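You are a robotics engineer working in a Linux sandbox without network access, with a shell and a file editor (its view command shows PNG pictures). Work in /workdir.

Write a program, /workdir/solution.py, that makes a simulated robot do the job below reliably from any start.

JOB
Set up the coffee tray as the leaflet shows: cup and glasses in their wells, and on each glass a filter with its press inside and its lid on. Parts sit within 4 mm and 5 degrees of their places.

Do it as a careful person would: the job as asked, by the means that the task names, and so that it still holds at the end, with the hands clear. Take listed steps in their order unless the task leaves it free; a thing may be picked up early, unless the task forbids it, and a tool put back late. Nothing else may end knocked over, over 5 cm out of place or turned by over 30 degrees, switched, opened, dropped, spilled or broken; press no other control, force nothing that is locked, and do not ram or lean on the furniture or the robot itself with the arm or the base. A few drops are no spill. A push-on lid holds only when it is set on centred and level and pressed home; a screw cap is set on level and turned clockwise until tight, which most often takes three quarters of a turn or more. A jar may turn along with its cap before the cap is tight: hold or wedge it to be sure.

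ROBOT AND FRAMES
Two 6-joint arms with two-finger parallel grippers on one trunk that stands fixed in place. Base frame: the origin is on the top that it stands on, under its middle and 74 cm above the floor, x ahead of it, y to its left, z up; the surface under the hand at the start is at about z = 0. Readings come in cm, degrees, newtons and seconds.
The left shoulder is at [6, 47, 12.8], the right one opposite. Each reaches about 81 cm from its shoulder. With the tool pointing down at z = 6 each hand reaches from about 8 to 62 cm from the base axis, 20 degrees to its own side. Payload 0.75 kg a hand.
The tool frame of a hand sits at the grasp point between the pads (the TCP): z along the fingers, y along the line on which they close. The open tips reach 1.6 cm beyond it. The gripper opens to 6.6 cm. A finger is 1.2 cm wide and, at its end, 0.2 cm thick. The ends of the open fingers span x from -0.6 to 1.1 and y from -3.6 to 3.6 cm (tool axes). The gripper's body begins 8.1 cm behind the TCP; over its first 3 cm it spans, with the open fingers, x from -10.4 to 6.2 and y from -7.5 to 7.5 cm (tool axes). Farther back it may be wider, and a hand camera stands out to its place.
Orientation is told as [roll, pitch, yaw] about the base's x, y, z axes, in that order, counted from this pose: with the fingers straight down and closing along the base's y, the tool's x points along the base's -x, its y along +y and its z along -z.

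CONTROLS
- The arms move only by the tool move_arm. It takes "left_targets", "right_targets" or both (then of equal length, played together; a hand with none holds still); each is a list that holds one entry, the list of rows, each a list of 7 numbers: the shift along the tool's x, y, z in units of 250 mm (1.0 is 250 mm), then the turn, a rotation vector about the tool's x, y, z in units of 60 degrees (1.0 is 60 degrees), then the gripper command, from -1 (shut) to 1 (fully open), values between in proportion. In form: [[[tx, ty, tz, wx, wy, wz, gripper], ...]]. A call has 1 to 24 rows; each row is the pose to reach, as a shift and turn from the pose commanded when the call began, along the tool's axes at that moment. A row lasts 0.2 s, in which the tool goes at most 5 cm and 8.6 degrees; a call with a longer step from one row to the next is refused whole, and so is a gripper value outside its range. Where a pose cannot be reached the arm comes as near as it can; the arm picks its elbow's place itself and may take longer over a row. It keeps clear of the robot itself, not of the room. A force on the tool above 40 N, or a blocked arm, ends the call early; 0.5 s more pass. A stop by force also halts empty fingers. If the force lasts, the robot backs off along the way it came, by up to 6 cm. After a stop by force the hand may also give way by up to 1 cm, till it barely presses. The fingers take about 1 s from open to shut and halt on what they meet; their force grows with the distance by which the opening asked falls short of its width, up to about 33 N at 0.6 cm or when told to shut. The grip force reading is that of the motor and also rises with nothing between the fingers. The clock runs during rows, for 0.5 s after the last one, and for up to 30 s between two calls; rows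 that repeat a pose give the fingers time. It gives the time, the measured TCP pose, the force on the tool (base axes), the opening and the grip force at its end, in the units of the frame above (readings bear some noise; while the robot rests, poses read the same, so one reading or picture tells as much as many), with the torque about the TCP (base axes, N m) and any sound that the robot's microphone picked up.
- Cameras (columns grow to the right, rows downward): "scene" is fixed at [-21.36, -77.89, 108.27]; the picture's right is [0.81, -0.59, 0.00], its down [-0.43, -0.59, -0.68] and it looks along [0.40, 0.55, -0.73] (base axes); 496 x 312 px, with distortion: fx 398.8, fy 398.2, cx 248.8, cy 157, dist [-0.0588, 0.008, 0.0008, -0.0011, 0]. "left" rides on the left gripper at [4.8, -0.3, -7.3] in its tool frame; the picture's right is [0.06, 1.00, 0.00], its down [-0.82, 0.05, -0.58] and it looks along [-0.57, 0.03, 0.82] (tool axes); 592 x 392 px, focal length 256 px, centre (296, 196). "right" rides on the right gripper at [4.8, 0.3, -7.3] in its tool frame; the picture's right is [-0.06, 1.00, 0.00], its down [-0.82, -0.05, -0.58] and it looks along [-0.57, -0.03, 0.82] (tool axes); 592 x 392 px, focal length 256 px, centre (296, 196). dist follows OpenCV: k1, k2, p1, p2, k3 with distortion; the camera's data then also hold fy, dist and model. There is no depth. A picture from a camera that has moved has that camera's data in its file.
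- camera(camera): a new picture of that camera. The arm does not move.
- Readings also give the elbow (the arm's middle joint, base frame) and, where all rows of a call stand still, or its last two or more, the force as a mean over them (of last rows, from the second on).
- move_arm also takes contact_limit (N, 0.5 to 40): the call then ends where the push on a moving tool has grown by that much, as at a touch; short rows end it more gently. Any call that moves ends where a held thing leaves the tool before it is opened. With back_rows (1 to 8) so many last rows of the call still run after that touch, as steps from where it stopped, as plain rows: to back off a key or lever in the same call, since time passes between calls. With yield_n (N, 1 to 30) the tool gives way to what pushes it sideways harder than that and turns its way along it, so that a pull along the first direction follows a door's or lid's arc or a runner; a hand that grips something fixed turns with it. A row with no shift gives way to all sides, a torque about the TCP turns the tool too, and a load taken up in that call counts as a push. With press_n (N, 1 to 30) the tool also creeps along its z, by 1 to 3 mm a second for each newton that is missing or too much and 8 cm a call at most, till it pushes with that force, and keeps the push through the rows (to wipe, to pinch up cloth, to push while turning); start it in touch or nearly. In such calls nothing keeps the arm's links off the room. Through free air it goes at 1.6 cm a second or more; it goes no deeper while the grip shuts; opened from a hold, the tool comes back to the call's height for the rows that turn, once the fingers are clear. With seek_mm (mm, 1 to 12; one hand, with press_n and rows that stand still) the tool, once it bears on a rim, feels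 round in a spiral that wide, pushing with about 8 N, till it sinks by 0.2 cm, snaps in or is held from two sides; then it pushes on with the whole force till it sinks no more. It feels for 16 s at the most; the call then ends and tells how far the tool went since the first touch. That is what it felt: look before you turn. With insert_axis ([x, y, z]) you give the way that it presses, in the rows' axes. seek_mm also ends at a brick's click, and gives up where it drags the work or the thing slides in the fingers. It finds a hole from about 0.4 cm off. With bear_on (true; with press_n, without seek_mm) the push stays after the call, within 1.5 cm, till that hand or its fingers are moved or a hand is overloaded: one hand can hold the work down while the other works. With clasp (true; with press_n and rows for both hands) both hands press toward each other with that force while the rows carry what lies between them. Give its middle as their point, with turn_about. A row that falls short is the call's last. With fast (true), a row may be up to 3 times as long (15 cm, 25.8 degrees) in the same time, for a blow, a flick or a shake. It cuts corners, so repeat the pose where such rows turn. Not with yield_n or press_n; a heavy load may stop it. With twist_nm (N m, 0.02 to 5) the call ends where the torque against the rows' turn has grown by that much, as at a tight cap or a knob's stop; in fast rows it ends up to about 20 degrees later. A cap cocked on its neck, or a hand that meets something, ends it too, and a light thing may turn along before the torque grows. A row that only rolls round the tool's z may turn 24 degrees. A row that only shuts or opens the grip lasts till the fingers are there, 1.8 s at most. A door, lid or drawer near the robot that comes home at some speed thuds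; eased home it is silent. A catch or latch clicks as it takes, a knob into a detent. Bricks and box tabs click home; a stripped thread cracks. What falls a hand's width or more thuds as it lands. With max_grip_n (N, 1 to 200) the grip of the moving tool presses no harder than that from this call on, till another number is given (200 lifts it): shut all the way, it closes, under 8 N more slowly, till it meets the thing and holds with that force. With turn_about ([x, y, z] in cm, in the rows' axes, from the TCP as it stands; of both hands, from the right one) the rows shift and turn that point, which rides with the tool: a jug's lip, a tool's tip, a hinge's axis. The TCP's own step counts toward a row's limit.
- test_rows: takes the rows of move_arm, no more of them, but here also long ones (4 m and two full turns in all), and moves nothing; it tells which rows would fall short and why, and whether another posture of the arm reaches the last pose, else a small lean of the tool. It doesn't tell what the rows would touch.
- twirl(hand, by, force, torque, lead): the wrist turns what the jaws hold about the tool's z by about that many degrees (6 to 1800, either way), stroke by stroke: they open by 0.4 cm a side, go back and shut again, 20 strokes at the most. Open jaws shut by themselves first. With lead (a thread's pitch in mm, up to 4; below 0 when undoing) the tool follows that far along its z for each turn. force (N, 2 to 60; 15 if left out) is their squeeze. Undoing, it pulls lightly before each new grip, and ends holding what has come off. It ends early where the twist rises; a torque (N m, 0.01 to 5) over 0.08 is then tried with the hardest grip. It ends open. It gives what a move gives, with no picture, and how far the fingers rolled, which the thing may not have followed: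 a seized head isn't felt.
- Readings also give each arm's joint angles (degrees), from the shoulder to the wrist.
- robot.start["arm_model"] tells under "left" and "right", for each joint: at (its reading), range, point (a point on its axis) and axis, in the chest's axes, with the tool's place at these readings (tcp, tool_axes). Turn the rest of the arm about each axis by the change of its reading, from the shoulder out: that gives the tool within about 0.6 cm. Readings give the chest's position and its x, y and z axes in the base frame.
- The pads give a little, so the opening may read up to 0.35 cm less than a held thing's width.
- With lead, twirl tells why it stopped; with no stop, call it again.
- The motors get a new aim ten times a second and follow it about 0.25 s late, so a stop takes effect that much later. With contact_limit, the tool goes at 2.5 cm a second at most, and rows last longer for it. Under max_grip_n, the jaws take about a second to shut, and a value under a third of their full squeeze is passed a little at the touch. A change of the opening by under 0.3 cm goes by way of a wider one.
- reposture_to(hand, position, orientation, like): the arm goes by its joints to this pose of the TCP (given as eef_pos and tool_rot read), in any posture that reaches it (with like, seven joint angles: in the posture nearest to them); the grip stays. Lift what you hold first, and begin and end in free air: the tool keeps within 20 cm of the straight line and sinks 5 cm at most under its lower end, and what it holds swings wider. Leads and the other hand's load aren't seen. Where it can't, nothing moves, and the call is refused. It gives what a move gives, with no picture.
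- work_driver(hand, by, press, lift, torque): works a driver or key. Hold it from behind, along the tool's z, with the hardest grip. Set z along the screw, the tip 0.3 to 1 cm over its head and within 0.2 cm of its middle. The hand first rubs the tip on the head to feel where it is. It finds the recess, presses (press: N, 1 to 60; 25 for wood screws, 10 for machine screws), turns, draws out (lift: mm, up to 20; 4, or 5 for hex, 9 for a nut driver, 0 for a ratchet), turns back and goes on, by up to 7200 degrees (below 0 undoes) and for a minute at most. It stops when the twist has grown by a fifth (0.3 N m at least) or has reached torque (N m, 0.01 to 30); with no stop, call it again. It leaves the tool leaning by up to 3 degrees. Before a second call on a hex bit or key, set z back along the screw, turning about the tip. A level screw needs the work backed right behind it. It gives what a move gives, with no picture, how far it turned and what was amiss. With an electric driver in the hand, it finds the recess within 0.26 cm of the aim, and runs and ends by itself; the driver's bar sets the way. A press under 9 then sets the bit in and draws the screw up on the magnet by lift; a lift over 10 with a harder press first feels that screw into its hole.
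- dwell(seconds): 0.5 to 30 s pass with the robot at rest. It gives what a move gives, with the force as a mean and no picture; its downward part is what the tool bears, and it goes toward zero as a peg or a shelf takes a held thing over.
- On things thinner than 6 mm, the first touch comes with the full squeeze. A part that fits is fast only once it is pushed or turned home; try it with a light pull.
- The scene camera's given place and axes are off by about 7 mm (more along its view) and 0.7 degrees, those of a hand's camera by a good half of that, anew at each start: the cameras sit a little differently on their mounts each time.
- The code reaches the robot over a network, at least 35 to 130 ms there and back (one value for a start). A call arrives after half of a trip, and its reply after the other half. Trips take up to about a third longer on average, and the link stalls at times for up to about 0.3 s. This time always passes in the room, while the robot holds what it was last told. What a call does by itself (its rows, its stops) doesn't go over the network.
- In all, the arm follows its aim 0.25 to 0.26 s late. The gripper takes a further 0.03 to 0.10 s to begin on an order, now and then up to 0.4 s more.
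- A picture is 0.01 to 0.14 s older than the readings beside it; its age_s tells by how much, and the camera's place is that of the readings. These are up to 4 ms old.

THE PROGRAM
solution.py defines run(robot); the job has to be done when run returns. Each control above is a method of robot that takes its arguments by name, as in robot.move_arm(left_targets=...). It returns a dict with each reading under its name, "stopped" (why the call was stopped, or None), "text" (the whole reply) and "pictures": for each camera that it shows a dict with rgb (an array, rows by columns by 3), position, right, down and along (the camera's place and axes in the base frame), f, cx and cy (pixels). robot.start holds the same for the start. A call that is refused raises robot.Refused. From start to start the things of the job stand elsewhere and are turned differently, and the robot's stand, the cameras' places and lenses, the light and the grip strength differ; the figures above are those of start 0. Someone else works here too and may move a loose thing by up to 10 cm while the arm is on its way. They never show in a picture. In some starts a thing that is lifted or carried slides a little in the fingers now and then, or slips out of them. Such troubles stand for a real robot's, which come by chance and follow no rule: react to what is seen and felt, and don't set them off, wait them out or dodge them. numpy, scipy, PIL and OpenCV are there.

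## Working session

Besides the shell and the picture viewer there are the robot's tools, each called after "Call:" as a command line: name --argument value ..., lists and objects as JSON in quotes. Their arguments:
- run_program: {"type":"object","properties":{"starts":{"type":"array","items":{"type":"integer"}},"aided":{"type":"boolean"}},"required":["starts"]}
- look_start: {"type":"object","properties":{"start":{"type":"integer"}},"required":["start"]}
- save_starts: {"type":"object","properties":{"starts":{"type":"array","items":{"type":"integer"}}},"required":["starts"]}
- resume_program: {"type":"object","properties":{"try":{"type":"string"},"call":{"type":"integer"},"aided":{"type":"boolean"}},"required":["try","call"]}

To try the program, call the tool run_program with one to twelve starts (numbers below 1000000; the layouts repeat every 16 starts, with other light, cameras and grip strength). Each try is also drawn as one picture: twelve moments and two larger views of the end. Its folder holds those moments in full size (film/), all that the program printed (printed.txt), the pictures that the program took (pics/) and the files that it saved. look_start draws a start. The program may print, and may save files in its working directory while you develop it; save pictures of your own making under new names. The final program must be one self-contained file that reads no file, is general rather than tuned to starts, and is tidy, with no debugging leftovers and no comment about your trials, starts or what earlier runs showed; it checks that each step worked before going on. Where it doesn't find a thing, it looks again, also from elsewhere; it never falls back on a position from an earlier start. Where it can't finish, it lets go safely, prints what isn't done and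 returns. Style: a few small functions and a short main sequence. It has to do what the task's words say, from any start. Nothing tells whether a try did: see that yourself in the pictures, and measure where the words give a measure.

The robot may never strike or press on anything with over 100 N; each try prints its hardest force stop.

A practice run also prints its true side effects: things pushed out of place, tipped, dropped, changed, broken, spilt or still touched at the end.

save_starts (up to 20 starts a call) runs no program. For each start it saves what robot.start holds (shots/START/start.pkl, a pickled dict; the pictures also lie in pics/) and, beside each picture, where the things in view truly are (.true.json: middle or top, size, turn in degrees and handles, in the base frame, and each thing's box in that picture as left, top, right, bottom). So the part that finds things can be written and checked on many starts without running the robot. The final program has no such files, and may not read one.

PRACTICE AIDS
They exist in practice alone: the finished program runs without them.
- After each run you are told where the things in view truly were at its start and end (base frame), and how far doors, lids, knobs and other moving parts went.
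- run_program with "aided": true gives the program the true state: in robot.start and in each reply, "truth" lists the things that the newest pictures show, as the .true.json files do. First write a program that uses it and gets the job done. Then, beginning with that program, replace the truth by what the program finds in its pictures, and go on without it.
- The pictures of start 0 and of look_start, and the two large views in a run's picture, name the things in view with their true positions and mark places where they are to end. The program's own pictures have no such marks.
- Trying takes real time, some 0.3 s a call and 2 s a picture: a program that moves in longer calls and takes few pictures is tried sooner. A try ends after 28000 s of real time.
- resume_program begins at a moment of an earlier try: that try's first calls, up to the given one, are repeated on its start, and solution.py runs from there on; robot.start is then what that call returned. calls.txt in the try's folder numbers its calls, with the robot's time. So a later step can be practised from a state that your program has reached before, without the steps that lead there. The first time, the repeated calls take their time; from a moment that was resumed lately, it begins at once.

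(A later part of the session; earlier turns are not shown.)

```bash
cd /workdir; cat src/c_parts.py src/d_tray.py
```

```text
# ---------------------------------------------------------------- the parts

METAL, DARK, GLAZE = (0, -0.6, 0), (0.35, 0, 0), (0, 0, -0.6)      # contrasts of edges
MILK, GLASS, GAP = (-0.6, 1.0, -2.2), (-0.2, -1.0, 0), (-0.35, 0, 0)
STEEL = ((-0.45, 0.2, 0.06), (1.0, 0.8, 0.3))                      # a range of colour, less the table's


class Solid:
    """A body of revolution, by its profile of (height, radius) from the foot up. One pair alone makes a disc that faces up."""

    def __init__(self, contrast, *profile):
        self.contrast, self.profile = contrast, np.array(profile, float)
        heights, radii = np.vstack([[profile[0][0], 0], profile, [profile[-1][0], 0]]).T
        slopes = np.arctan2(-np.diff(radii), np.diff(heights))
        rings = [ring(radius, height, contrast, count=int(16 + 12 * radius)) for height, radius in profile]
        self.edges = np.vstack(rings)
        self.slopes = np.repeat([slopes[:-1], slopes[1:]], list(map(len, rings)), axis=1)     # below and above each edge
        levels = np.arange(heights[0] + 0.25, heights[-1] - 0.2, 0.5)
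        self.walls = levels, np.interp(levels, *self.profile.T), slopes[np.searchsorted(self.profile[:, 0], levels)]

    def outline(self, eye):
        """Where the surface turns away from the eye: stretches of its edges, and lines up its walls."""
        away = eye - self.edges[:, :3]
        outward = np.sum(away * np.cross(self.edges[:, 3:6], UP), axis=1)
        below, above = np.cos(self.slopes) * outward + np.sin(self.slopes) * away[:, 2] > 0
        pieces = [self.edges[above & ~below], self.edges[below & ~above & (len(self.profile) > 1)] * np.repeat([1, -1, 1], 3)]
        heights, radii, slopes = self.walls
        cosines = (radii - np.tan(slopes) * (eye[2] - heights)) / (np.hypot(*eye[:2]) + 1e-9)
        for side in (1, -1):
            angles = np.arctan2(eye[1], eye[0]) + side * np.arccos(np.clip(cosines, -1, 1))
            out = np.c_[np.cos(angles), np.sin(angles)]
            along = side * np.c_[-np.sin(slopes)[:, None] * out, np.cos(slopes)]
            pieces.append(np.c_[radii[:, None] * out, heights, along, np.tile(self.contrast, (len(out), 1))][np.abs(cosines) < 0.97])
        return np.vstack(pieces)


class Shape:
    """A round part: its whole `body`, the `marks` that stand out when it is upright, and its `colours` as (radius,
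    height, range). It is gripped at the height `hold`, where it is `width` wide."""

    def __init__(self, body, marks, colours, hold, width, shiny=False):
        self.body, self.colours, self.hold, self.width, self.profile = body, colours, hold, width, body.profile
        self.upright = marks if shiny else [body] + marks         # shiny walls mirror the table and show no edge
        self.dark_marks = [mark for mark in marks if mark.contrast == DARK]
        self.height, self.radius = self.profile.max(axis=0)
        self.hoops = np.array([ring(radius, height, METAL, count=16)[:, :3] for height, radius in self.profile])
        self.hull = np.vstack(self.hoops)

    def hide(self, view, pose):
        for pair in zip(self.hoops, self.hoops[1:]):
            view.hide(apply(pose, np.vstack(pair)), 3)

    def in_front(self, eye, outline, way=1):
        """The points of this outline, in the part's frame, with nothing of the part before them (way -1: behind them)."""
        rays = way * (eye - outline[:, :3]) / np.linalg.norm(eye - outline[:, :3], axis=1, keepdims=True)
        x, y, z = (outline[:, :3] + np.arange(0.3, 8, 0.25)[:, None, None] * rays).T
        hidden = np.any(np.hypot(x, y) < np.interp(z, *self.profile.T, left=0, right=0) - 0.08, axis=1)
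        return outline if self.body.contrast == GLASS else outline[~hidden]

    def outline(self, camera, pose):
        eye, upright = apply(np.linalg.inv(pose), camera[:3, 3]), tilt(pose) < 20
        pieces = [solid.outline(eye) for solid in (self.upright if upright else self.dark_marks)]
        pieces += [] if upright else [self.in_front(eye, self.body.outline(eye), -1)]
        return self.in_front(eye, np.vstack(pieces))

    def fit(self, views, pose, spread, reaches):
        """The pose near this one that suits the views best; `spread` bounds its shift and its tilt about the grip."""
        def moved(x):
            return pose @ frame(self.hold * UP) @ nudge(np.r_[x, 0, 0, 0][:6]) @ frame(-self.hold * UP)
        x, cameras = np.zeros(len(spread)), [view.camera() for view in views]
        for reach in reaches:
            sights = [(view, camera, self.outline(camera, moved(x))) for view, camera in zip(views, cameras)]
            x = fit(lambda x: [(view, camera, placed(outline, moved(x))) for view, camera, outline in sights],
                    x, spread, [reach], 0 * x)[0]
        return moved(x)

    def clearness(self, view, pose, width=1.3, moves=np.zeros(2)):
        """From 0 to 1, how plainly the view shows the part's edges of each contrast at this pose; 0 if most are out
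        of sight. With a list of `moves` in the picture, it tells that for each."""
        camera = view.camera()
        outline = placed(self.outline(camera, pose), pose)
        if not len(outline):
            return np.zeros(moves.shape[:-1])[()]
        pixels, normals = trace(view, camera, outline)
        (inner, inner_seen), (outer, outer_seen) = (
            view.sample(pixels + moves.reshape(-1, 1, 2) + side * normals, view.before_fingers(outline[:, :3], camera).T)
            for side in (-width, width))
        seen = inner_seen & outer_seen
        rise = seen * np.clip(np.sum((outer - inner) * outline[:, 6:], axis=2) / 0.15, -1, 1)
        groups = np.all(outline[:, None, 6:] == np.unique(outline[:, 6:], axis=0), axis=2).astype(float)
        weights = np.clip(groups.sum(axis=0) / 20, 0, 1) ** 3
        scores = np.prod(np.maximum(rise @ groups / (seen @ groups + 1), 1e-3) ** (weights / weights.sum()), axis=1)
        return (scores * (seen.mean(axis=1) > 0.45)).reshape(moves.shape[:-1])[()]

    def plainness(self, views, pose):
        """The clearness in the best three of these views, each of which may be a little off."""
        return np.mean(sorted(self.clearness(view, self.fit([view], pose, [0.15] * 3, (4, 2))) for view in views)[-3:])

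    def coloured(self, view, pose):
        eye = apply(np.linalg.inv(pose), view.camera()[:3, 3])
        for radius, height, (low, high) in self.colours:
            points = self.in_front(eye, ring(radius, height, METAL, count=24))[:, :3]
            values, seen = view.sample(view.project(apply(pose, points))[None]) if len(points) else (None, np.False_)
            colour = np.median(values[seen], axis=0) - view.table_colour() if seen.any() else np.full(3, np.inf)
            if not np.all((colour > low) & (colour < high)):
                return False
        return True

    def candidates(self, view, height):
        """Places at this height where the view shows rings like the part's."""
        step, camera = 0.2, view.camera()
        xs, ys = (value + np.arange(-28, 28, step) for value in camera[:2, 3] + camera[:2, 2] * (camera[2, 3] - height))
        offsets, score = np.meshgrid(*2 * [np.arange(-23, 24) * step]), 0
        widest = np.array([solid.profile[solid.profile[:, 1].argmax()] for solid in self.upright])
        for solid, (level, radius) in zip(self.upright, widest):
            values, seen = view.from_above(xs, ys, height + level)
            layer = cv2.GaussianBlur(values @ np.float32(solid.contrast), (0, 0), 0.7)
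            slopes = [cv2.Sobel(layer, -1, *order) / 4 for order in ((1, 0), (0, 1))]
            weight = cv2.erode(seen.astype(np.uint8), np.ones((5, 5))) / np.hypot(np.hypot(*slopes), 0.08)
            band = np.exp(-((np.hypot(*offsets) - radius) / step) ** 2)
            for slope, offset in zip(slopes, offsets):
                score += cv2.filter2D(slope * weight, -1, band * offset / band.sum()) / widest[:, 1].sum()
        peaks = np.argwhere((score >= cv2.dilate(score, np.ones((21, 21)))) & (score > 0.2))
        return [np.array([xs[i], ys[j], height]) for j, i in sorted(peaks, key=lambda peak: -score[tuple(peak)])[:4]]

    def spot(self, view, height=0.0):
        """The parts of this shape that stand at this height in the view, as (clearness, position). Glare can spoil
        their colours, so a wrong colour only counts against them."""
        poses = [self.fit([view], frame(place), [1, 1, 0.25], (5, 3, 2)) for place in self.candidates(view, height)]
        found = [(self.clearness(view, pose) * (1 if self.coloured(view, pose) else 0.55), pose[:3, 3]) for pose in poses]
        return [(clearness, position) for clearness, position in found if clearness > 0.3]


class Sunk(Shape):
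    """The press as it looks inside the filter, where it shows only through the mouth."""

    def in_front(self, eye, outline, way=1):
        rays = (eye - outline[:, :3]) / (eye[2] - outline[:, 2:3])
        return outline[np.hypot(*(outline[:, :3] + rays * (3.2 - outline[:, 2:3]))[:, :2].T) < 2.25]


SHAPES = {
    "cup": Shape(Solid(GLAZE, (0, 1.72), (0.85, 1.72), (1.1, 1.98), (1.5, 2.22), (2.1, 2.36), (3.0, 2.41), (4.3, 2.49)),
                 [Solid(DARK, (4.36, 2.21))],
                 [(1.2, 4.4, ((-2.0, 0.3, 0.3), (0.1, 1.0, 0.8)))], hold=2.8, width=4.85),
    "glass": Shape(Solid(GLASS, (0.1, 2.475), (7.75, 3.01)),
                   [Solid(MILK, (1.0, 2.2), (2.39, 2.29))],
                   [(1.2, 2.45, ((-0.1, 0.12, 0.06), (0.7, 0.48, 0.2)))], hold=5.3, width=5.65),
    "filter": Shape(Solid(METAL, (0, 2.4), (0.8, 2.4), (0.85, 4.15), (1.05, 4.15), (1.1, 2.57), (5.8, 2.57)),
                    [Solid(DARK, (5.77, 2.37)), Solid(METAL, (1.0, 4.18))],
                    [(1.2, 5.8, ((-3.0, -0.2, -0.2), (-0.6, 0.8, 0.3))), (3.5, 1.05, STEEL)], hold=3.3, width=5.15, shiny=True),
    "press": Shape(Solid(METAL, (0, 2.24), (0.3, 2.24), (0.35, 0.33), (2.3, 0.33), (2.35, 0.58), (3.65, 0.58)),
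                   [Solid(METAL, (0.23, 2.265)), Solid(METAL, (3.57, 0.57))],
                   [(1.4, 0.4, STEEL)], hold=2.85, width=1.15, shiny=True),
    "lid": Shape(Solid(METAL, (0, 2.95), (0.82, 2.95), (0.87, 2.35), (1.8, 1.9), (1.85, 0.6), (3.3, 0.7)),
                 [Solid(METAL, (0.83, 2.97)), Solid(DARK, (2.08, 0.63), (3.12, 0.72))],
                 [(0.25, 3.3, ((-3.0, 0.0, -0.1), (-0.1, 0.8, 0.3))), (1.4, 1.85, STEEL)], hold=2.5, width=1.45, shiny=True),
}
SEATED = dict(SHAPES, press=Sunk(SHAPES["press"].body, [Solid(GAP, (0.3, 2.22))], SHAPES["press"].colours, 0.3, 0, shiny=True))
RIMS = {"press": (0.15, 4.5), "lid": (0.4, 5.9)}                        # the grip of those that lie on their knobs
PINCHES = {"press": 1.5, "lid": 2.6}                                    # how far from the axis their edges are pinched
COUNTS = {"cup": 1, "glass": 2, "filter": 2, "press": 2, "lid": 2}      # in the leaflet's order


class Part:
    """A part and where it is. It is gripped at its point `handle`, where it is `width` wide, and `bite` deeper than usual."""

    def __init__(self, kind, position, rotation=np.eye(3)):
        self.kind, self.shape, self.seat = kind, SHAPES[kind], None
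        self.position, self.rotation = np.array(position, float), rotation
        hold, self.width, self.bite = self.shape.hold, self.shape.width, 0.0
        if tilt(rotation) > 60:
            (hold, self.width), self.bite = RIMS.get(kind, (hold, self.width)), 0.4
        self.handle = hold * UP

    def grip_by_edge(self):
        """Have a part that lies on its knob pinched by the top edge of its disc instead."""
        upward = self.rotation[2] * [1, 1, 0]
        self.handle = self.handle + PINCHES[self.kind] * upward / np.linalg.norm(upward)
        self.width, self.bite = 2 * self.handle[2], 0.0

    @property
    def pose(self):
        return frame(self.position, self.rotation)

    @property
    def headroom(self):
        """How far the fingers have to rise from their grip to be well over the part."""
        return ((self.shape.hull - self.handle) @ self.rotation[2]).max() + self.bite + 1.2

    def posts(self):
        """Upright cylinders (x, y, radius, top) that enclose the part."""
        heights, radii = self.shape.profile[1:].T
        middles = apply(self.pose, np.outer(heights, UP))
        return np.c_[middles[:, :2], radii, middles[:, 2] + radii * np.hypot(*self.rotation[2, :2])]


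def hide(views, parts):
    for view in views:
        for part in parts:
            part.shape.hide(view, part.pose)


def find_parts(views, known=()):
    """The parts on the table that the views agree on best, besides the known ones."""
    sightings = []
    for view in views:
        for kind, shape in SHAPES.items():
            for clearness, position in shape.spot(view):
                distance = np.linalg.norm(view.camera()[:3, 3] - position)
                if distance < 52 and -5 < position[0] < 70 and abs(position[1]) < 62:
                    sightings.append((kind, position, clearness ** 3 * min(1, 35 / distance) ** 3))
    guesses = []
    for kind, position, _ in sightings:
        near = [(other, weight) for same, other, weight in sightings if same == kind and np.hypot(*(other - position)[:2]) < 2]
        places, weights = map(np.array, zip(*near))
        guesses.append((weights.sum(), Part(kind, weights @ places / weights.sum() * [1, 1, 0])))
    parts = list(known)
    for support, part in sorted(guesses, key=lambda guess: -guess[0]):
        apart = all(np.hypot(*(part.position - other.position)[:2]) > part.shape.radius + other.shape.radius for other in parts)
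        if support > 0.15 and apart and sum(other.kind == part.kind for other in parts) < COUNTS[part.kind]:
            parts.append(part)
            note('  support', part.kind, support)
    return parts


# ---------------------------------------------------------------- the tray, and calibrating the arms on it

TRAY_HALF, TRAY_TOP = np.array([14.5, 7.0]), 1.6
WELLS = {"cup": [((0.0, -2.8), 1.82)], "glass": [((8.5, 1.0), 2.55), ((-8.5, 1.0), 2.55)]}
WELL, TRAY_SIDE = (0.5, 0, 0), (0.2, -0.2, 0.6)      # contrasts of edges
RED_WOOD = (0, 4.4, -12.5)                           # weighs the layers: 0 for the table, 1 for the tray, also with a sheen on it
LEAFLET_HALF, LEAFLET_LEAN = 21.0, 27.0
ERROR_SPREAD = np.r_[1.5, 1.0, 1.0, 2.5, 1.5, 2.5, 0.3, 0.3, 0.7, 0.4, 0.4, 0.4]


def tray_outline():
    wells = [ring(radius, TRAY_TOP, WELL, centre) for kind in WELLS.values() for centre, radius in kind]
    sides = []
    for quarter in range(4):
        length, out = TRAY_HALF[quarter % 2] - 1.5, TRAY_HALF[1 - quarter % 2]
        for height in (TRAY_TOP, 0.0):
            side = line((-length, -out, height), (length, -out, height), TRAY_SIDE, int(2.5 * length))
            sides.append(placed(side, frame(np.zeros(3), turn("z", 90 * quarter))))
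    return np.vstack(wells + sides), np.repeat([False, True], [sum(map(len, wells)), sum(map(len, sides))])


TRAY_OUTLINE, TRAY_SIDES = tray_outline()


def tray_pose(tray):
    return frame([tray[0], tray[1], 0], turn("z", tray[2]))


def tray_edges(view, tray):
    """The tray's edges that show, in its own frame: a side that is turned to the camera stands out by its foot,
    one turned away by its upper edge."""
    eye = apply(np.linalg.inv(tray_pose(tray)), view.camera()[:3, 3])
    towards = np.sum((eye - TRAY_OUTLINE[:, :3]) * np.cross(TRAY_OUTLINE[:, 3:6], UP), axis=1)
    return TRAY_OUTLINE[~TRAY_SIDES | np.where(TRAY_OUTLINE[:, 2] > 0, towards < 0, towards > 2)]


def fit_tray(views, tray, spread, near=None):
    """The tray's place and how much higher than expected it seems, by all its edges or by those round `near`."""
    sights = [(view, view.camera(), tray_edges(view, tray)) for view in views]
    if near is not None:
        sights = [(view, camera, edges[np.linalg.norm(apply(tray_pose(tray), edges[:, :3]) - near, axis=1) < 11])
                  for view, camera, edges in sights]
    fits = [fit(lambda x: [(view, camera, placed(edges, lifted(tray_pose(x), x[3]))) for view, camera, edges in sights],
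                np.r_[tray, 0], spread, reaches) for reaches in (WIDE, WIDE[2:])]
    return max(fits, key=lambda result: result[1])


def shade_map(views, xs, ys, height, shade):
    """The mean over the views of a `shade` of colour, from 0 to 1, on the plane at this height; nan where unseen."""
    votes, looks = 0, 0
    for view in views:
        values, seen = view.from_above(xs, ys, height)
        weight = seen / np.sum((np.dstack(np.meshgrid(xs, ys)) - view.camera()[:2, 3]) ** 2 + 200, axis=2) ** 2
        votes += weight * np.clip(shade(values - view.table_colour()), 0, 1)
        looks += weight
    return (votes / np.where(looks > 0, looks, np.nan)).astype(np.float32)


def spot_box(views, height, shade, kernel, yaws):
    """The place (x, y, yaw) on the table where `kernel` best matches the views' `shade`; None if none does."""
    xs, ys = np.arange(0, 80, 0.5), np.arange(-50, 50, 0.5)
    mean = np.nan_to_num(shade_map(views, xs, ys, height, shade) - 0.35)
    offsets = np.dstack(np.meshgrid(*2 * [np.arange(-28, 28.1, 0.5)]))
    ahead, best = np.outer(np.abs(ys) < 32, xs < 70).astype(np.uint8), (0.25, None)
    for yaw in yaws:
        weights = kernel(offsets @ turn("z", yaw)[:2, :2])
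        scores = cv2.filter2D(mean, -1, weights / weights[weights > 0].sum(), borderType=cv2.BORDER_REPLICATE)
        _, score, _, (i, j) = cv2.minMaxLoc(scores, ahead)
        if score > best[0]:
            best = (score, np.array([xs[i], ys[j], yaw]))
    note('box', best)
    return best[1]


def spot_tray(views):
    """The tray's rough middle and turn, by its red wood."""
    def kernel(points):
        beyond = (np.abs(points) - TRAY_HALF).max(axis=2)
        return (beyond < 0) - 0.7 * ((beyond > 0) & (beyond < 2.5))
    return spot_box(views, TRAY_TOP, lambda colour: colour @ RED_WOOD * (colour[..., LIGHT] < -0.05), kernel, range(0, 180, 3))


def spot_leaflet(views):
    """The middle of the leaflet's front foot and the way it leans, by its white paper."""
    def kernel(points):
        depth, aside = points[..., 0], np.abs(points[..., 1]) - LEAFLET_HALF
        return np.sign(depth) * (np.abs(depth) < 3) * (aside < 0) - 2.5 * (np.abs(depth - 1) < 2) * (aside > 0) * (aside < 3)
    return spot_box(views, 0, lambda colour: colour[..., GREY] / 0.25 * (colour[..., LIGHT] > -0.3), kernel, range(-40, 41, 2))


def finger_sights(views, errors):
    """The straight edges of the fingers, in the tool's frame."""
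    def outline(view):
        return np.vstack([line(c[a] + 0.15 * (c[b] - c[a]), c[b] + 0.15 * (c[a] - c[b]), (side, 0, 0), count)
                          for side, c in zip((-1, 1), view.fingers()) for a, b, count in ((0, 1, 12), (1, 2, 6), (3, 4, 12))])
    return [(view, view.arm.mount @ nudge(errors[6:]), outline(view)) for view in views]


def find_fingers(arm, views):
    """How the camera really sits on the hand, by where it sees the fingers."""
    arm.errors = fit(lambda errors: finger_sights(views, errors), arm.errors, ERROR_SPREAD, (22, 14, 8, 4, 2, 2))[0]
    for view in views:
        view.hide_fingers()


def calibrate(arm, of_tray, of_fingers, tray, reaches):
    """Set the arm's errors so that they agree best with these views. Returns the tray and the share of edges that fit."""
    def sights(x):
        return [(view, view.camera(x[3:]), placed(edges, tray_pose(x))) for view, edges in shown] + finger_sights(of_fingers, x[3:])
    shown = [(view, tray_edges(view, tray)) for view in of_tray]
    x, good, seen = fit(sights, np.r_[tray, arm.errors], np.r_[5, 5, 10, ERROR_SPREAD], reaches, np.r_[tray, np.zeros(12)])
    arm.errors = x[3:]
    return x[:3], good / max(seen, 1)
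```

```bash
cd /workdir; cat src/e_room.py src/f_survey.py
```

```text
# ---------------------------------------------------------------- room to move

GRIP_POINT = np.array([0.3, 0.0, 1.2])        # where a part's axis passes between the fingertips
NESTING = {"cup": (0.8, 0.8), "glass": (0.8, 0.8), "filter": (7.1, 0.7), "press": (2.6, 3.2), "lid": (5.12, 0.7)}
RAIL = [[x, y, z] for x in (-3.5, 0, 3.5) for y in (-7.5, -4, 0, 4, 7.5) for z in (-8.1, -12)]
BRACKETS = [[x, y, z] for x, z in ((-10.4, -8.1), (-7, -8.1), (-10.4, -13), (7.5, -6.5), (7.5, -10)) for y in (-2.5, 2.5)]
WRIST = [[x, y, z] for x, y in ((-4, 0), (4, 0), (0, -4), (0, 4)) for z in (-16, -21)]
MARGIN = 2.2


def hand_points(gap):
    finger = np.array([[-0.1, 0, 1.6], [0.9, 0, 1.6], [-1, 1.2, -1], [1.4, 1.2, -1], [-2, 2.5, -4], [3, 3.5, -4]]) + [0, gap / 2, 0]
    return np.vstack([finger, finger * [1, -1, 1], RAIL, BRACKETS, WRIST])


class Seat:
    """Where a part is to go: into a `well` of the tray, onto the part in the seat `under`, or to a `spot` on the table."""

    def __init__(self, kind, well=None, under=None, spot=None):
        self.kind, self.well, self.under, self.spot, self.part = kind, well, under, spot, None
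        self.rise, self.depth = NESTING[kind] if spot is None else (0.0, 0.0)


class Table:
    """What is known of the things on the table."""

    def __init__(self, arms):
        self.arms, self.parts, self.tray, self.leaflet = arms, [], None, None
        self.failures, self.searched = [], []       # the grips that have failed, and where lost parts were sought
        glasses = [Seat("glass", well=centre) for centre, _ in WELLS["glass"]]
        filters = [Seat("filter", under=glass) for glass in glasses]
        self.seats = [Seat("cup", well=WELLS["cup"][0][0])] + glasses + filters
        self.seats += [Seat(kind, under=under) for kind in ("press", "lid") for under in filters]

    def place_of(self, seat):
        if seat.spot is not None:
            return seat.spot
        base = seat.under.part.position if seat.under else apply(tray_pose(self.tray), [*seat.well, 0])
        return base + seat.rise * UP

    def put_tray(self, tray):
        """Take the tray to be here, with all that is seated on it."""
        self.tray = tray
        for seat in self.seats:
            if seat.part:
                seat.part.position = self.place_of(seat)

    def open_seats(self):
        """The empty seats of the kind whose turn it is."""
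        empty = [seat for seat in self.seats if not seat.part]
        return [seat for seat in empty if seat.kind == empty[0].kind]

    def loose(self, kind):
        return [part for part in self.parts if part.kind == kind and not part.seat]

    def doubt(self, seat):
        """No longer count on the part in this seat, nor on those that it bears."""
        for other in self.seats:
            if other.part and other.under is seat:
                self.doubt(other)
        seat.part.seat, seat.part = None, None

    def gaps(self, points, ignore=()):
        """The distance from each point to the things on the table and to the robot's stands."""
        posts = [[0, 0, 4.6, 6], [-1, 0, 3, 60]] + [[*arm.shoulder[:2], 10.5, 8] for arm in self.arms]
        posts = np.vstack(posts + [part.posts() for part in self.parts if part not in ignore])
        aside = np.hypot(points[:, :1] - posts[:, 0], points[:, 1:2] - posts[:, 1]) - posts[:, 2]
        tray = np.abs(apply(np.linalg.inv(tray_pose(self.tray)), points)) - [*TRAY_HALF, TRAY_TOP]
        depth, along, height = apply(np.linalg.inv(tray_pose(self.leaflet)), points).T
        face = height * np.sin(np.radians(LEAFLET_LEAN)) - depth * np.cos(np.radians(LEAFLET_LEAN))
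        return np.min([np.maximum(aside, points[:, 2:] - posts[:, 3]).min(axis=1), tray.max(axis=1),
                       np.maximum(np.abs(along) - LEAFLET_HALF, face)], axis=0)

    def free_spots(self, part):
        """Places on the bare table with room for the part, the near and roomy ones first."""
        spots = np.array([[x, y, 0.0] for x in range(12, 52, 4) for y in range(-40, 41, 4)])
        gaps = self.gaps(spots, [part])
        order = np.argsort(np.linalg.norm(spots - part.position, axis=1) - 3 * np.minimum(gaps, 10))
        return spots[order][gaps[order] > part.shape.radius + 2.5]

    def room(self, arm, poses, points, ignore=()):
        """The clearance of these points of the hand over these poses; far below zero where one is out of reach."""
        if not all(map(arm.can_reach, poses)):
            return -100
        points = np.vstack([apply(pose, points) for pose in poses])
        return min(self.gaps(points, ignore).min(), points[:, 2].min() + 0.4)

    def route(self, arm, start, goal, points, ignore=()):
        """The stops of the lowest way from start to goal that keeps clear of things, and its clearance."""
        wanted = min(MARGIN, self.room(arm, [start, goal], points, ignore) - 0.3)
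        best = (-np.inf, [goal])
        for height, limit in [(0, 99)] + [(height, limit) for limit in (99, 46, 36) for height in range(9, 31, 3)]:
            stops = [start] + [raised(arm, end, height, limit) for end in (start, goal)] + [goal]
            stops = [b for a, b in zip(stops, stops[1:]) if not np.allclose(a, b)] or [goal]
            poses = [pose for a, b in zip([start] + stops, stops) for pose in arm.arc(a, b)]
            best = max(best, (self.room(arm, poses, points, ignore), stops), key=lambda way: way[0])
            if best[0] >= wanted:
                break
        return best[1], best[0]


def raised(arm, pose, height, limit):
    """The pose lifted to this height, and drawn in as far as `limit` and the arm's reach ask."""
    bearing, radius, level, twist, lean = arm.polar(pose)
    if height <= level and radius <= limit:
        return pose
    for radius in np.arange(min(radius, limit), 20, -1.5):
        if arm.can_reach(arm.station(bearing, radius + 0.5, max(height, level), twist, lean)):
            break
    return arm.station(bearing, radius, max(height, level), twist, lean)


def grasp_pose(arm, part, position, twist, lean):
    hand = tool_pose(position + part.rotation @ part.handle, arm.bearing(position) + twist, lean)
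    return hand @ frame(part.bite * UP - GRIP_POINT)


def crowding(table, arm, part, position, twist, lean, depth=0.0):
    """The cost of working on the part at this position with the hand turned like this; infinite if there is no room."""
    ignore = [other for other in table.parts if other is part or np.hypot(*(other.position - position)[:2]) < 1.5]
    pose, above = grasp_pose(arm, part, position, twist, lean), max(depth + 1.2, part.headroom)
    poses = [pose, lifted(pose, above + 3), frame(arm.aside(pose)) @ lifted(pose, above)]
    room = table.room(arm, poses, hand_points(min(part.width + 2, OPEN_GAP)), ignore)
    return 4 * max(2 - room, 0) ** 2 if room > 0.4 else np.inf


def best_twist(table, arm, part, position, lean, depth):
    """The least cost of holding the part at this position, and how the hand is turned for it."""
    best = (np.inf, 0)
    for twist in (0, 15, -15, 30, -30, 50, -50, 70, -70):
        if abs(twist) / 15 < best[0]:
            best = min(best, (abs(twist) / 15 + crowding(table, arm, part, position, twist, lean, depth), twist))
    return best


Plan = namedtuple("Plan", "cost arm lean first_twist last_twist")


def plan_move(table, part, seat):
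    """The best way to take the part to the seat in one go. Ways that have failed for this kind count as worse."""
    plans, position = [Plan(np.inf, None, 0, 0, 0)], table.place_of(seat)
    for arm in table.arms:
        for lean in (0, 8, 16, 24, 32):
            take, first = best_twist(table, arm, part, part.position, lean, 0)
            if take < np.inf:
                put, last = best_twist(table, arm, part, position, lean, seat.depth)
                reach = np.hypot(*(position - arm.shoulder)[:2]) + np.hypot(*(position - part.position)[:2])
                failures = table.failures.count((part.kind, arm, lean))
                plans.append(Plan(take + put + (lean / 16) ** 2 + reach / 40 + failures ** 2 / 5, arm, lean, first, last))
    return min(plans, key=lambda plan: plan.cost)


def next_stop(table, part, seat):
    """The seat itself, or a spot on the table where the part can be taken up again in a better way."""
    best = (plan_move(table, part, seat).cost, seat)
    if best[0] > 12:
        for spot in table.free_spots(part)[::3]:
            stop = Seat(part.kind, spot=spot)
            cost = plan_move(table, part, stop).cost + plan_move(table, Part(part.kind, spot), seat).cost + 3
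            best = min(best, (cost, stop), key=lambda way: way[0])
    return best[1]


# ---------------------------------------------------------------- looking the table over

SWEEP = [(0, 21), (30, 21), (60, 21), (90, 21), (80, 40), (60, 40), (40, 40), (20, 40), (0, 40)]     # bearing, radius
TRAY_STATIONS = [(6, 19, 0, 0), (4, 13, 65, 0), (10, 12, 0, 18), (4, 13, -65, 0), (9, 17, 0, -14)]   # back, height, twist, lean


def home(arm):
    return arm.station(0, 24, 29)


def sweep(arm, shift=0):
    """Pictures of the arm's side of the table, from high up."""
    views = []
    for bearing, radius in SWEEP:
        arm.travel(arm.station(arm.sign * (bearing - shift), radius + shift / 5, 28, 0, -12 if radius < 30 else 0))
        views.append(arm.look())
    return views


def study_tray(arm, tray):
    """Close pictures of the tray with the wrist in different postures."""
    bearing, radius, *_ = arm.polar(tray_pose(tray))
    views = []
    arm.travel(arm.station(bearing, 40, 24))
    for back, height, twist, lean in TRAY_STATIONS:
        poses = [arm.station(bearing, r, height, twist, lean) for r in np.arange(radius - back, 20, -1)]
        arm.travel(next(filter(arm.can_reach, poses)))
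        views.append(arm.look())
    arm.travel(arm.station(bearing, 38, 24), home(arm))
    return views


def set_up_arm(arm, shift):
    """Calibrate the arm on its own fingers and on the tray. Returns its pictures and where it sees the tray."""
    arm.errors, views = np.zeros(12), sweep(arm, shift)
    find_fingers(arm, views)
    rough, errors, guesses = spot_tray(views), arm.errors, []
    if rough is None:
        raise Setback("the tray was not found")
    close = study_tray(arm, rough)
    for flip in (0, 180):
        arm.errors = errors
        tray, _ = calibrate(arm, close[:1], views[::3], rough + [0, 0, flip], (24, 20, 16, 12, 8, 5, 3))
        tray, share = calibrate(arm, close, views[::3], tray, (16, 10, 6, 4, 2, 2))
        guesses.append((share, tray, arm.errors))
    share, tray, arm.errors = max(guesses, key=lambda guess: guess[0])
    note('calibrated', arm.side, share, tray, arm.errors)
    if share < 0.55:
        arm.errors = errors
        raise Setback("the tray could not be measured")
    for view in views + close:
        view.hide_fingers()
    return views + close, tray


def align_arms(arms, trays):
    """Turn the arms' zero bearings so that both see the tray in the same place, and return that place."""
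    def seen(turns):
        return np.array([[*(arm.shoulder + turn("z", by) @ (tray * [1, 1, 0] - arm.shoulder))[:2], tray[2] + by]
                         for arm, tray, by in zip(arms, trays, turns)])
    turns = least_squares(lambda turns: np.r_[wrap(np.subtract(*seen(turns))) * [1, 1, 0.5], 0.1 * turns], [0, 0]).x
    first, second = seen(turns)
    note('aligned', turns, wrap(second - first))
    if np.any(np.abs(wrap(second - first)) > [2.5, 2.5, 10]):
        raise Setback("the arms see the tray in different places")
    for arm, by in zip(arms, turns):
        arm.errors[0] += arm.sign * by
    return first + wrap(second - first) / 2


def sweep_both(table, shift):
    views = []
    for arm in table.arms:
        views += sweep(arm, shift)
        arm.travel(home(arm))
    return views


def first_look(table, shift):
    """Calibrate the arms and find all things; what does not show at once is sought again from elsewhere."""
    for arm in table.arms:
        arm.travel(home(arm))
    views, trays = zip(*[set_up_arm(arm, shift) for arm in table.arms])
    table.tray, views = align_arms(table.arms, trays), sum(views, [])
    table.parts = find_parts(views)
    if len(table.parts) < len(table.seats):
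        table.parts = find_parts(views + sweep_both(table, 5 - shift))
    table.leaflet = spot_leaflet(views)
    note('first', table.tray, table.leaflet, [(p.kind, np.round(p.position[:2], 1).tolist()) for p in table.parts])
    if table.leaflet is None:
        raise Setback("the leaflet was not found")


def look_again(table, shift):
    """Find the tray and the loose parts that stand on the table anew. Returns the views, with the seated parts hidden."""
    views = sweep_both(table, shift)
    rough, guesses = spot_tray(views), [table.tray]
    if rough is not None:
        guesses.append(np.r_[rough[:2], table.tray[2] + wrap(2 * (rough[2] - table.tray[2])) / 2])
    table.put_tray(max((fit_tray(views, guess, [2, 2, 5, 0.1]) for guess in guesses), key=lambda result: result[1])[0][:3])
    seated = [seat.part for seat in table.seats if seat.part]
    hide(views, seated)
    table.parts = find_parts(views, seated)
    note('again', table.tray, [(p.kind, np.round(p.position[:2], 1).tolist()) for p in table.parts if not p.seat])
    return views
```

```bash
cd /workdir; cat src/g_handle.py
```

```text
# ---------------------------------------------------------------- measuring from close by

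def pin_part(part, view):
    """Measure the place of a part that is about where it is expected; tells whether it is there."""
    pose = part.shape.fit([view], part.pose, 1 - 0.75 * np.abs(part.rotation[2]), WIDE)
    note('  pin', part.kind, pose[:3, 3] - part.position, part.shape.clearness(view, pose))
    if part.shape.clearness(view, pose) < 0.25:
        return False
    part.position = pose[:3, 3]
    return True


def pin_seat(table, seat, view):
    """Measure where the part in this seat has to stand."""
    if seat.under and not pin_part(seat.under.part, view):
        table.doubt(seat.under)
        raise Setback(f"the {seat.under.kind} is not where it was put")
    if not seat.well:
        return table.place_of(seat)
    hide([view], [part for part in table.parts if part.seat])
    found, good, seen = fit_tray([view], table.tray, [1, 1, 2, 0.2], table.place_of(seat))
    note('  tray', found - np.r_[table.tray, 0], good, seen)
    if good < max(20, 0.5 * seen):
        raise Setback("the tray is not where it was")
    table.tray = found[:3]
    return table.place_of(seat) + found[3] * UP


def sits(kind, position, views, tolerance):
    """Whether the views show a part of this kind that sits level at this position."""
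    shape = SEATED[kind]
    pose = shape.fit(views, frame(position), [0.5, 0.5, 0.25, 3, 3], WIDE[2:])
    off = pose[:3, 3] - position
    note('  sits', kind, off, tilt(pose), shape.plainness(views, pose))
    shows = shape.plainness(views, pose) > (0.22 if kind == "press" else 0.38)
    return shows and np.hypot(*off[:2]) < tolerance and abs(off[2]) < 0.5 and tilt(pose) < 4.5


def brim(seat, camera, position):
    """The edges round a seat that is at this position."""
    base = frame(position - seat.rise * UP)
    if seat.under:
        return placed(seat.under.part.shape.outline(camera, base), base)
    return placed(ring(WELLS[seat.kind][0][1], TRAY_TOP, WELL) if seat.well else np.empty((0, 9)), base)


def refine_seat(seat, position, view):
    """The seat's position, put right by what shows of its brim round the part in the fingers."""
    camera = view.camera()
    edges = brim(seat, camera, position)
    shift, good, seen = fit(lambda shift: [(view, camera, placed(edges, frame(shift)))], np.zeros(3), [0.2, 0.2, 0.1], (6, 3, 2, 2))
    note('  refine', shift, good, seen)
    return position + shift * (good >= 8)


def pin_load(arm):
    """Measure how the part lies in the fingers, in which it may have slid. Returns the view, with the part hidden."""
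    view, shape = arm.look(), arm.load.shape
    believed = arm.pose @ arm.held
    best = (0.35, believed)
    for slide in np.arange(-0.7, arm.load.headroom - 0.9, 0.7):
        pose = shape.fit([view], lifted(believed, -slide), [0.5, 0.1, 0.5, 1, 5], WIDE)
        best = max(best, (shape.clearness(view, pose) - 0.1 * (abs(slide) > 0.1), pose), key=lambda guess: guess[0])
    note('  held', six_of(np.linalg.inv(believed) @ best[1]), shape.clearness(view, best[1]), arm.gap)
    arm.held = np.linalg.inv(arm.pose) @ best[1]
    shape.hide(view, best[1])
    return view


# ---------------------------------------------------------------- picking and placing

def outer_points(arm):
    """Points on the hand and on what it holds, in the tool's frame."""
    return np.vstack([hand_points(arm.gap)] + ([apply(arm.held, arm.load.shape.hull)] if arm.load else []))


def go(table, arm, goal):
    note('  room', table.route(arm, arm.pose, goal, outer_points(arm), [arm.load])[1])
    arm.travel(*table.route(arm, arm.pose, goal, outer_points(arm), [arm.load])[0])


def line_up(arm, goal, measure, point, tolerance):
    """Swoop until this point of the hand stands within the tolerance of its goal; `measure` looks and gives the goal
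    anew. A small miss is partly chance, so only a part of it is made good. Returns the miss that is left."""
    for attempt in range(8):
        arm.swoop(goal)
        goal = measure()
        miss = apply(arm.pose, point) - apply(goal, point)
        note('  over', attempt, miss)
        if np.hypot(*miss[:2]) < tolerance + 0.008 * attempt and abs(miss[2]) < 0.35:
            break
        if np.hypot(*miss[:2]) < 0.2:
            goal = goal @ nudge(0.4 * six_of(np.linalg.inv(goal) @ arm.pose))
    return miss


def upright_lean(held):
    """The lean of the hand at which a part that is held like this stands upright."""
    return np.degrees(np.arctan2(-held[0, 2], -held[2, 2]))


def pinched(held):
    """Whether the fingers close along the axis of a part that is held like this, not across it."""
    return abs(held[1, 2]) > 0.6


def close_on(arm, part):
    """Shut the fingers, which centres the part between them and squares it."""
    held = np.linalg.inv(arm.pose) @ part.pose
    if pinched(held):
        square = cv2.Rodrigues(np.cross(held[:3, 2], [0, np.sign(held[1, 2]), 0]))[0] @ held[:3, :3]
    else:
        square = tool_pose(np.zeros(3), 0, upright_lean(held))[:3, :3].T
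    arm.held = frame(apply(held, part.handle) * [1, 0, 1], square) @ frame(-part.handle)
    arm.grip(0)
    if abs(arm.gap - part.width) > 0.5:
        raise Setback(f"the fingers did not close on the {part.kind}")
    arm.load = part


def pick(table, arm, part, twist, lean):
    missing = Setback(f"the {part.kind} is not where it was")

    def grasp(height):
        return lifted(grasp_pose(arm, part, part.position, twist, lean), height)

    def measure():
        if not pin_part(part, arm.look()):
            raise missing
        return grasp(part.headroom)
    go(table, arm, grasp(part.headroom + 3))
    arm.robot.tag = 'hover ' + part.kind
    if tilt(part.pose) == 0:
        seen = [position for _, position in part.shape.spot(arm.look(), part.position[2])]
        seen = [position for position in seen if np.linalg.norm(position - part.position) < 1.8]
        if not seen:
            raise missing
        part.position = seen[0]
    arm.gap_asked = min(part.width + 2, OPEN_GAP)
    arm.robot.tag = 'ready ' + part.kind
    line_up(arm, grasp(part.headroom), measure, GRIP_POINT, 0.13)
    arm.robot.tag = 'around ' + part.kind
    for _ in range(3):
        arm.rise((grasp(0) - arm.pose)[2, 3], pace=0.5)
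        measure()
        miss = apply(arm.pose, GRIP_POINT) - apply(grasp(0), GRIP_POINT)
        note('  miss', miss)
        if miss[2] < 0.2:
            break
    if np.linalg.norm(miss) > 0.45 + part.bite:
        raise Setback(f"the fingers did not get round the {part.kind}")
    close_on(arm, part)
    arm.rise(4.5)


def peek_pose(table, arm, goal, seat, view):
    """A pose beside the goal from which the camera sees the seat past the part that this view shows in the fingers."""
    position = table.place_of(seat)

    def worth(pose):
        camera = pose @ np.linalg.inv(view.tool()) @ view.camera()
        points = np.vstack([position, brim(seat, camera, position)[:, :3]])
        in_sight = view.sample(view.project(points, camera)[None])[1].mean()
        detour = np.linalg.norm((pose - goal)[:3, 3]) + 0.2 * np.linalg.norm((pose - arm.pose)[:3, 3])
        stretch = max(42 - arm.joints_for(pose)[2], 0)          # with a straight elbow the readings are poor
        return min(MARGIN, table.room(arm, [pose], outer_points(arm), [arm.load])) + 3 * in_sight - 0.04 * (detour + stretch)
    return max((frame(side * goal[:3, 1] - back * heading(arm.bearing(position))) @ lifted(goal, seat.depth + height)
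                for height in (3, 6, 9, 12) for back in (0.8, 4, 8) for side in (8, -8, 11, -11)), key=worth)


def lower(table, arm, seat, twist):
    """Bring the part in the fingers down into the seat; tells whether it has got there."""
    part, hover = arm.load, seat.depth + 0.5

    def goal(height):
        pose = frame(part.position + height * UP, turn("z", arm.bearing(part.position) + twist)) @ np.linalg.inv(arm.held)
        if not arm.can_reach(pose, 10):
            raise Setback(f"the {part.kind} has turned too far in the fingers")
        return pose

    def measure():
        part.position = refine_seat(seat, expected, pin_load(arm))
        return goal(hover)
    arm.robot.tag = 'lifted ' + part.kind
    part.position, view = table.place_of(seat), pin_load(arm)
    go(table, arm, peek_pose(table, arm, goal(0), seat, view))
    arm.robot.tag = 'peek ' + part.kind
    part.position = expected = pin_seat(table, seat, pin_load(arm))
    go(table, arm, goal(hover + 2.5))
    arm.swoop(goal(hover + 1))
    pin_load(arm)
    arm.robot.tag = 'over ' + part.kind
    miss = line_up(arm, goal(hover), measure, arm.held[:3, 3], 0.04 if seat.spot is None else 0.4)
    arm.rise(-hover - miss[2] - 0.1, pace=0.3)
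    arm.robot.tag = 'down ' + part.kind
    pin_load(arm)
    miss = apply(arm.pose @ arm.held, part.handle) - apply(part.pose, part.handle)
    note('  down', miss, tilt(arm.pose @ arm.held))
    if np.hypot(*miss[:2]) < 0.45 and -0.6 < miss[2] < max(0.3, seat.depth / 3):
        return True
    arm.rise(seat.depth + 3)
    return False


def let_go(arm):
    part, arm.load = arm.load, None
    arm.grip(min(arm.gap + 1.5, OPEN_GAP))
    arm.rise(part.headroom + 3.3)
    arm.grip(OPEN_GAP)


def place(table, arm, seat, twist):
    part = arm.load
    if not any(lower(table, arm, seat, twist) for _ in range(3)):
        raise Setback(f"the {part.kind} did not go into its place")
    let_go(arm)
    arm.robot.tag = 'after ' + part.kind
    if seat.spot is None:
        if not sits(part.kind, part.position, [arm.look()], 0.4):
            raise Setback(f"the {part.kind} does not sit as it should")
        part.seat, seat.part = seat, part
```

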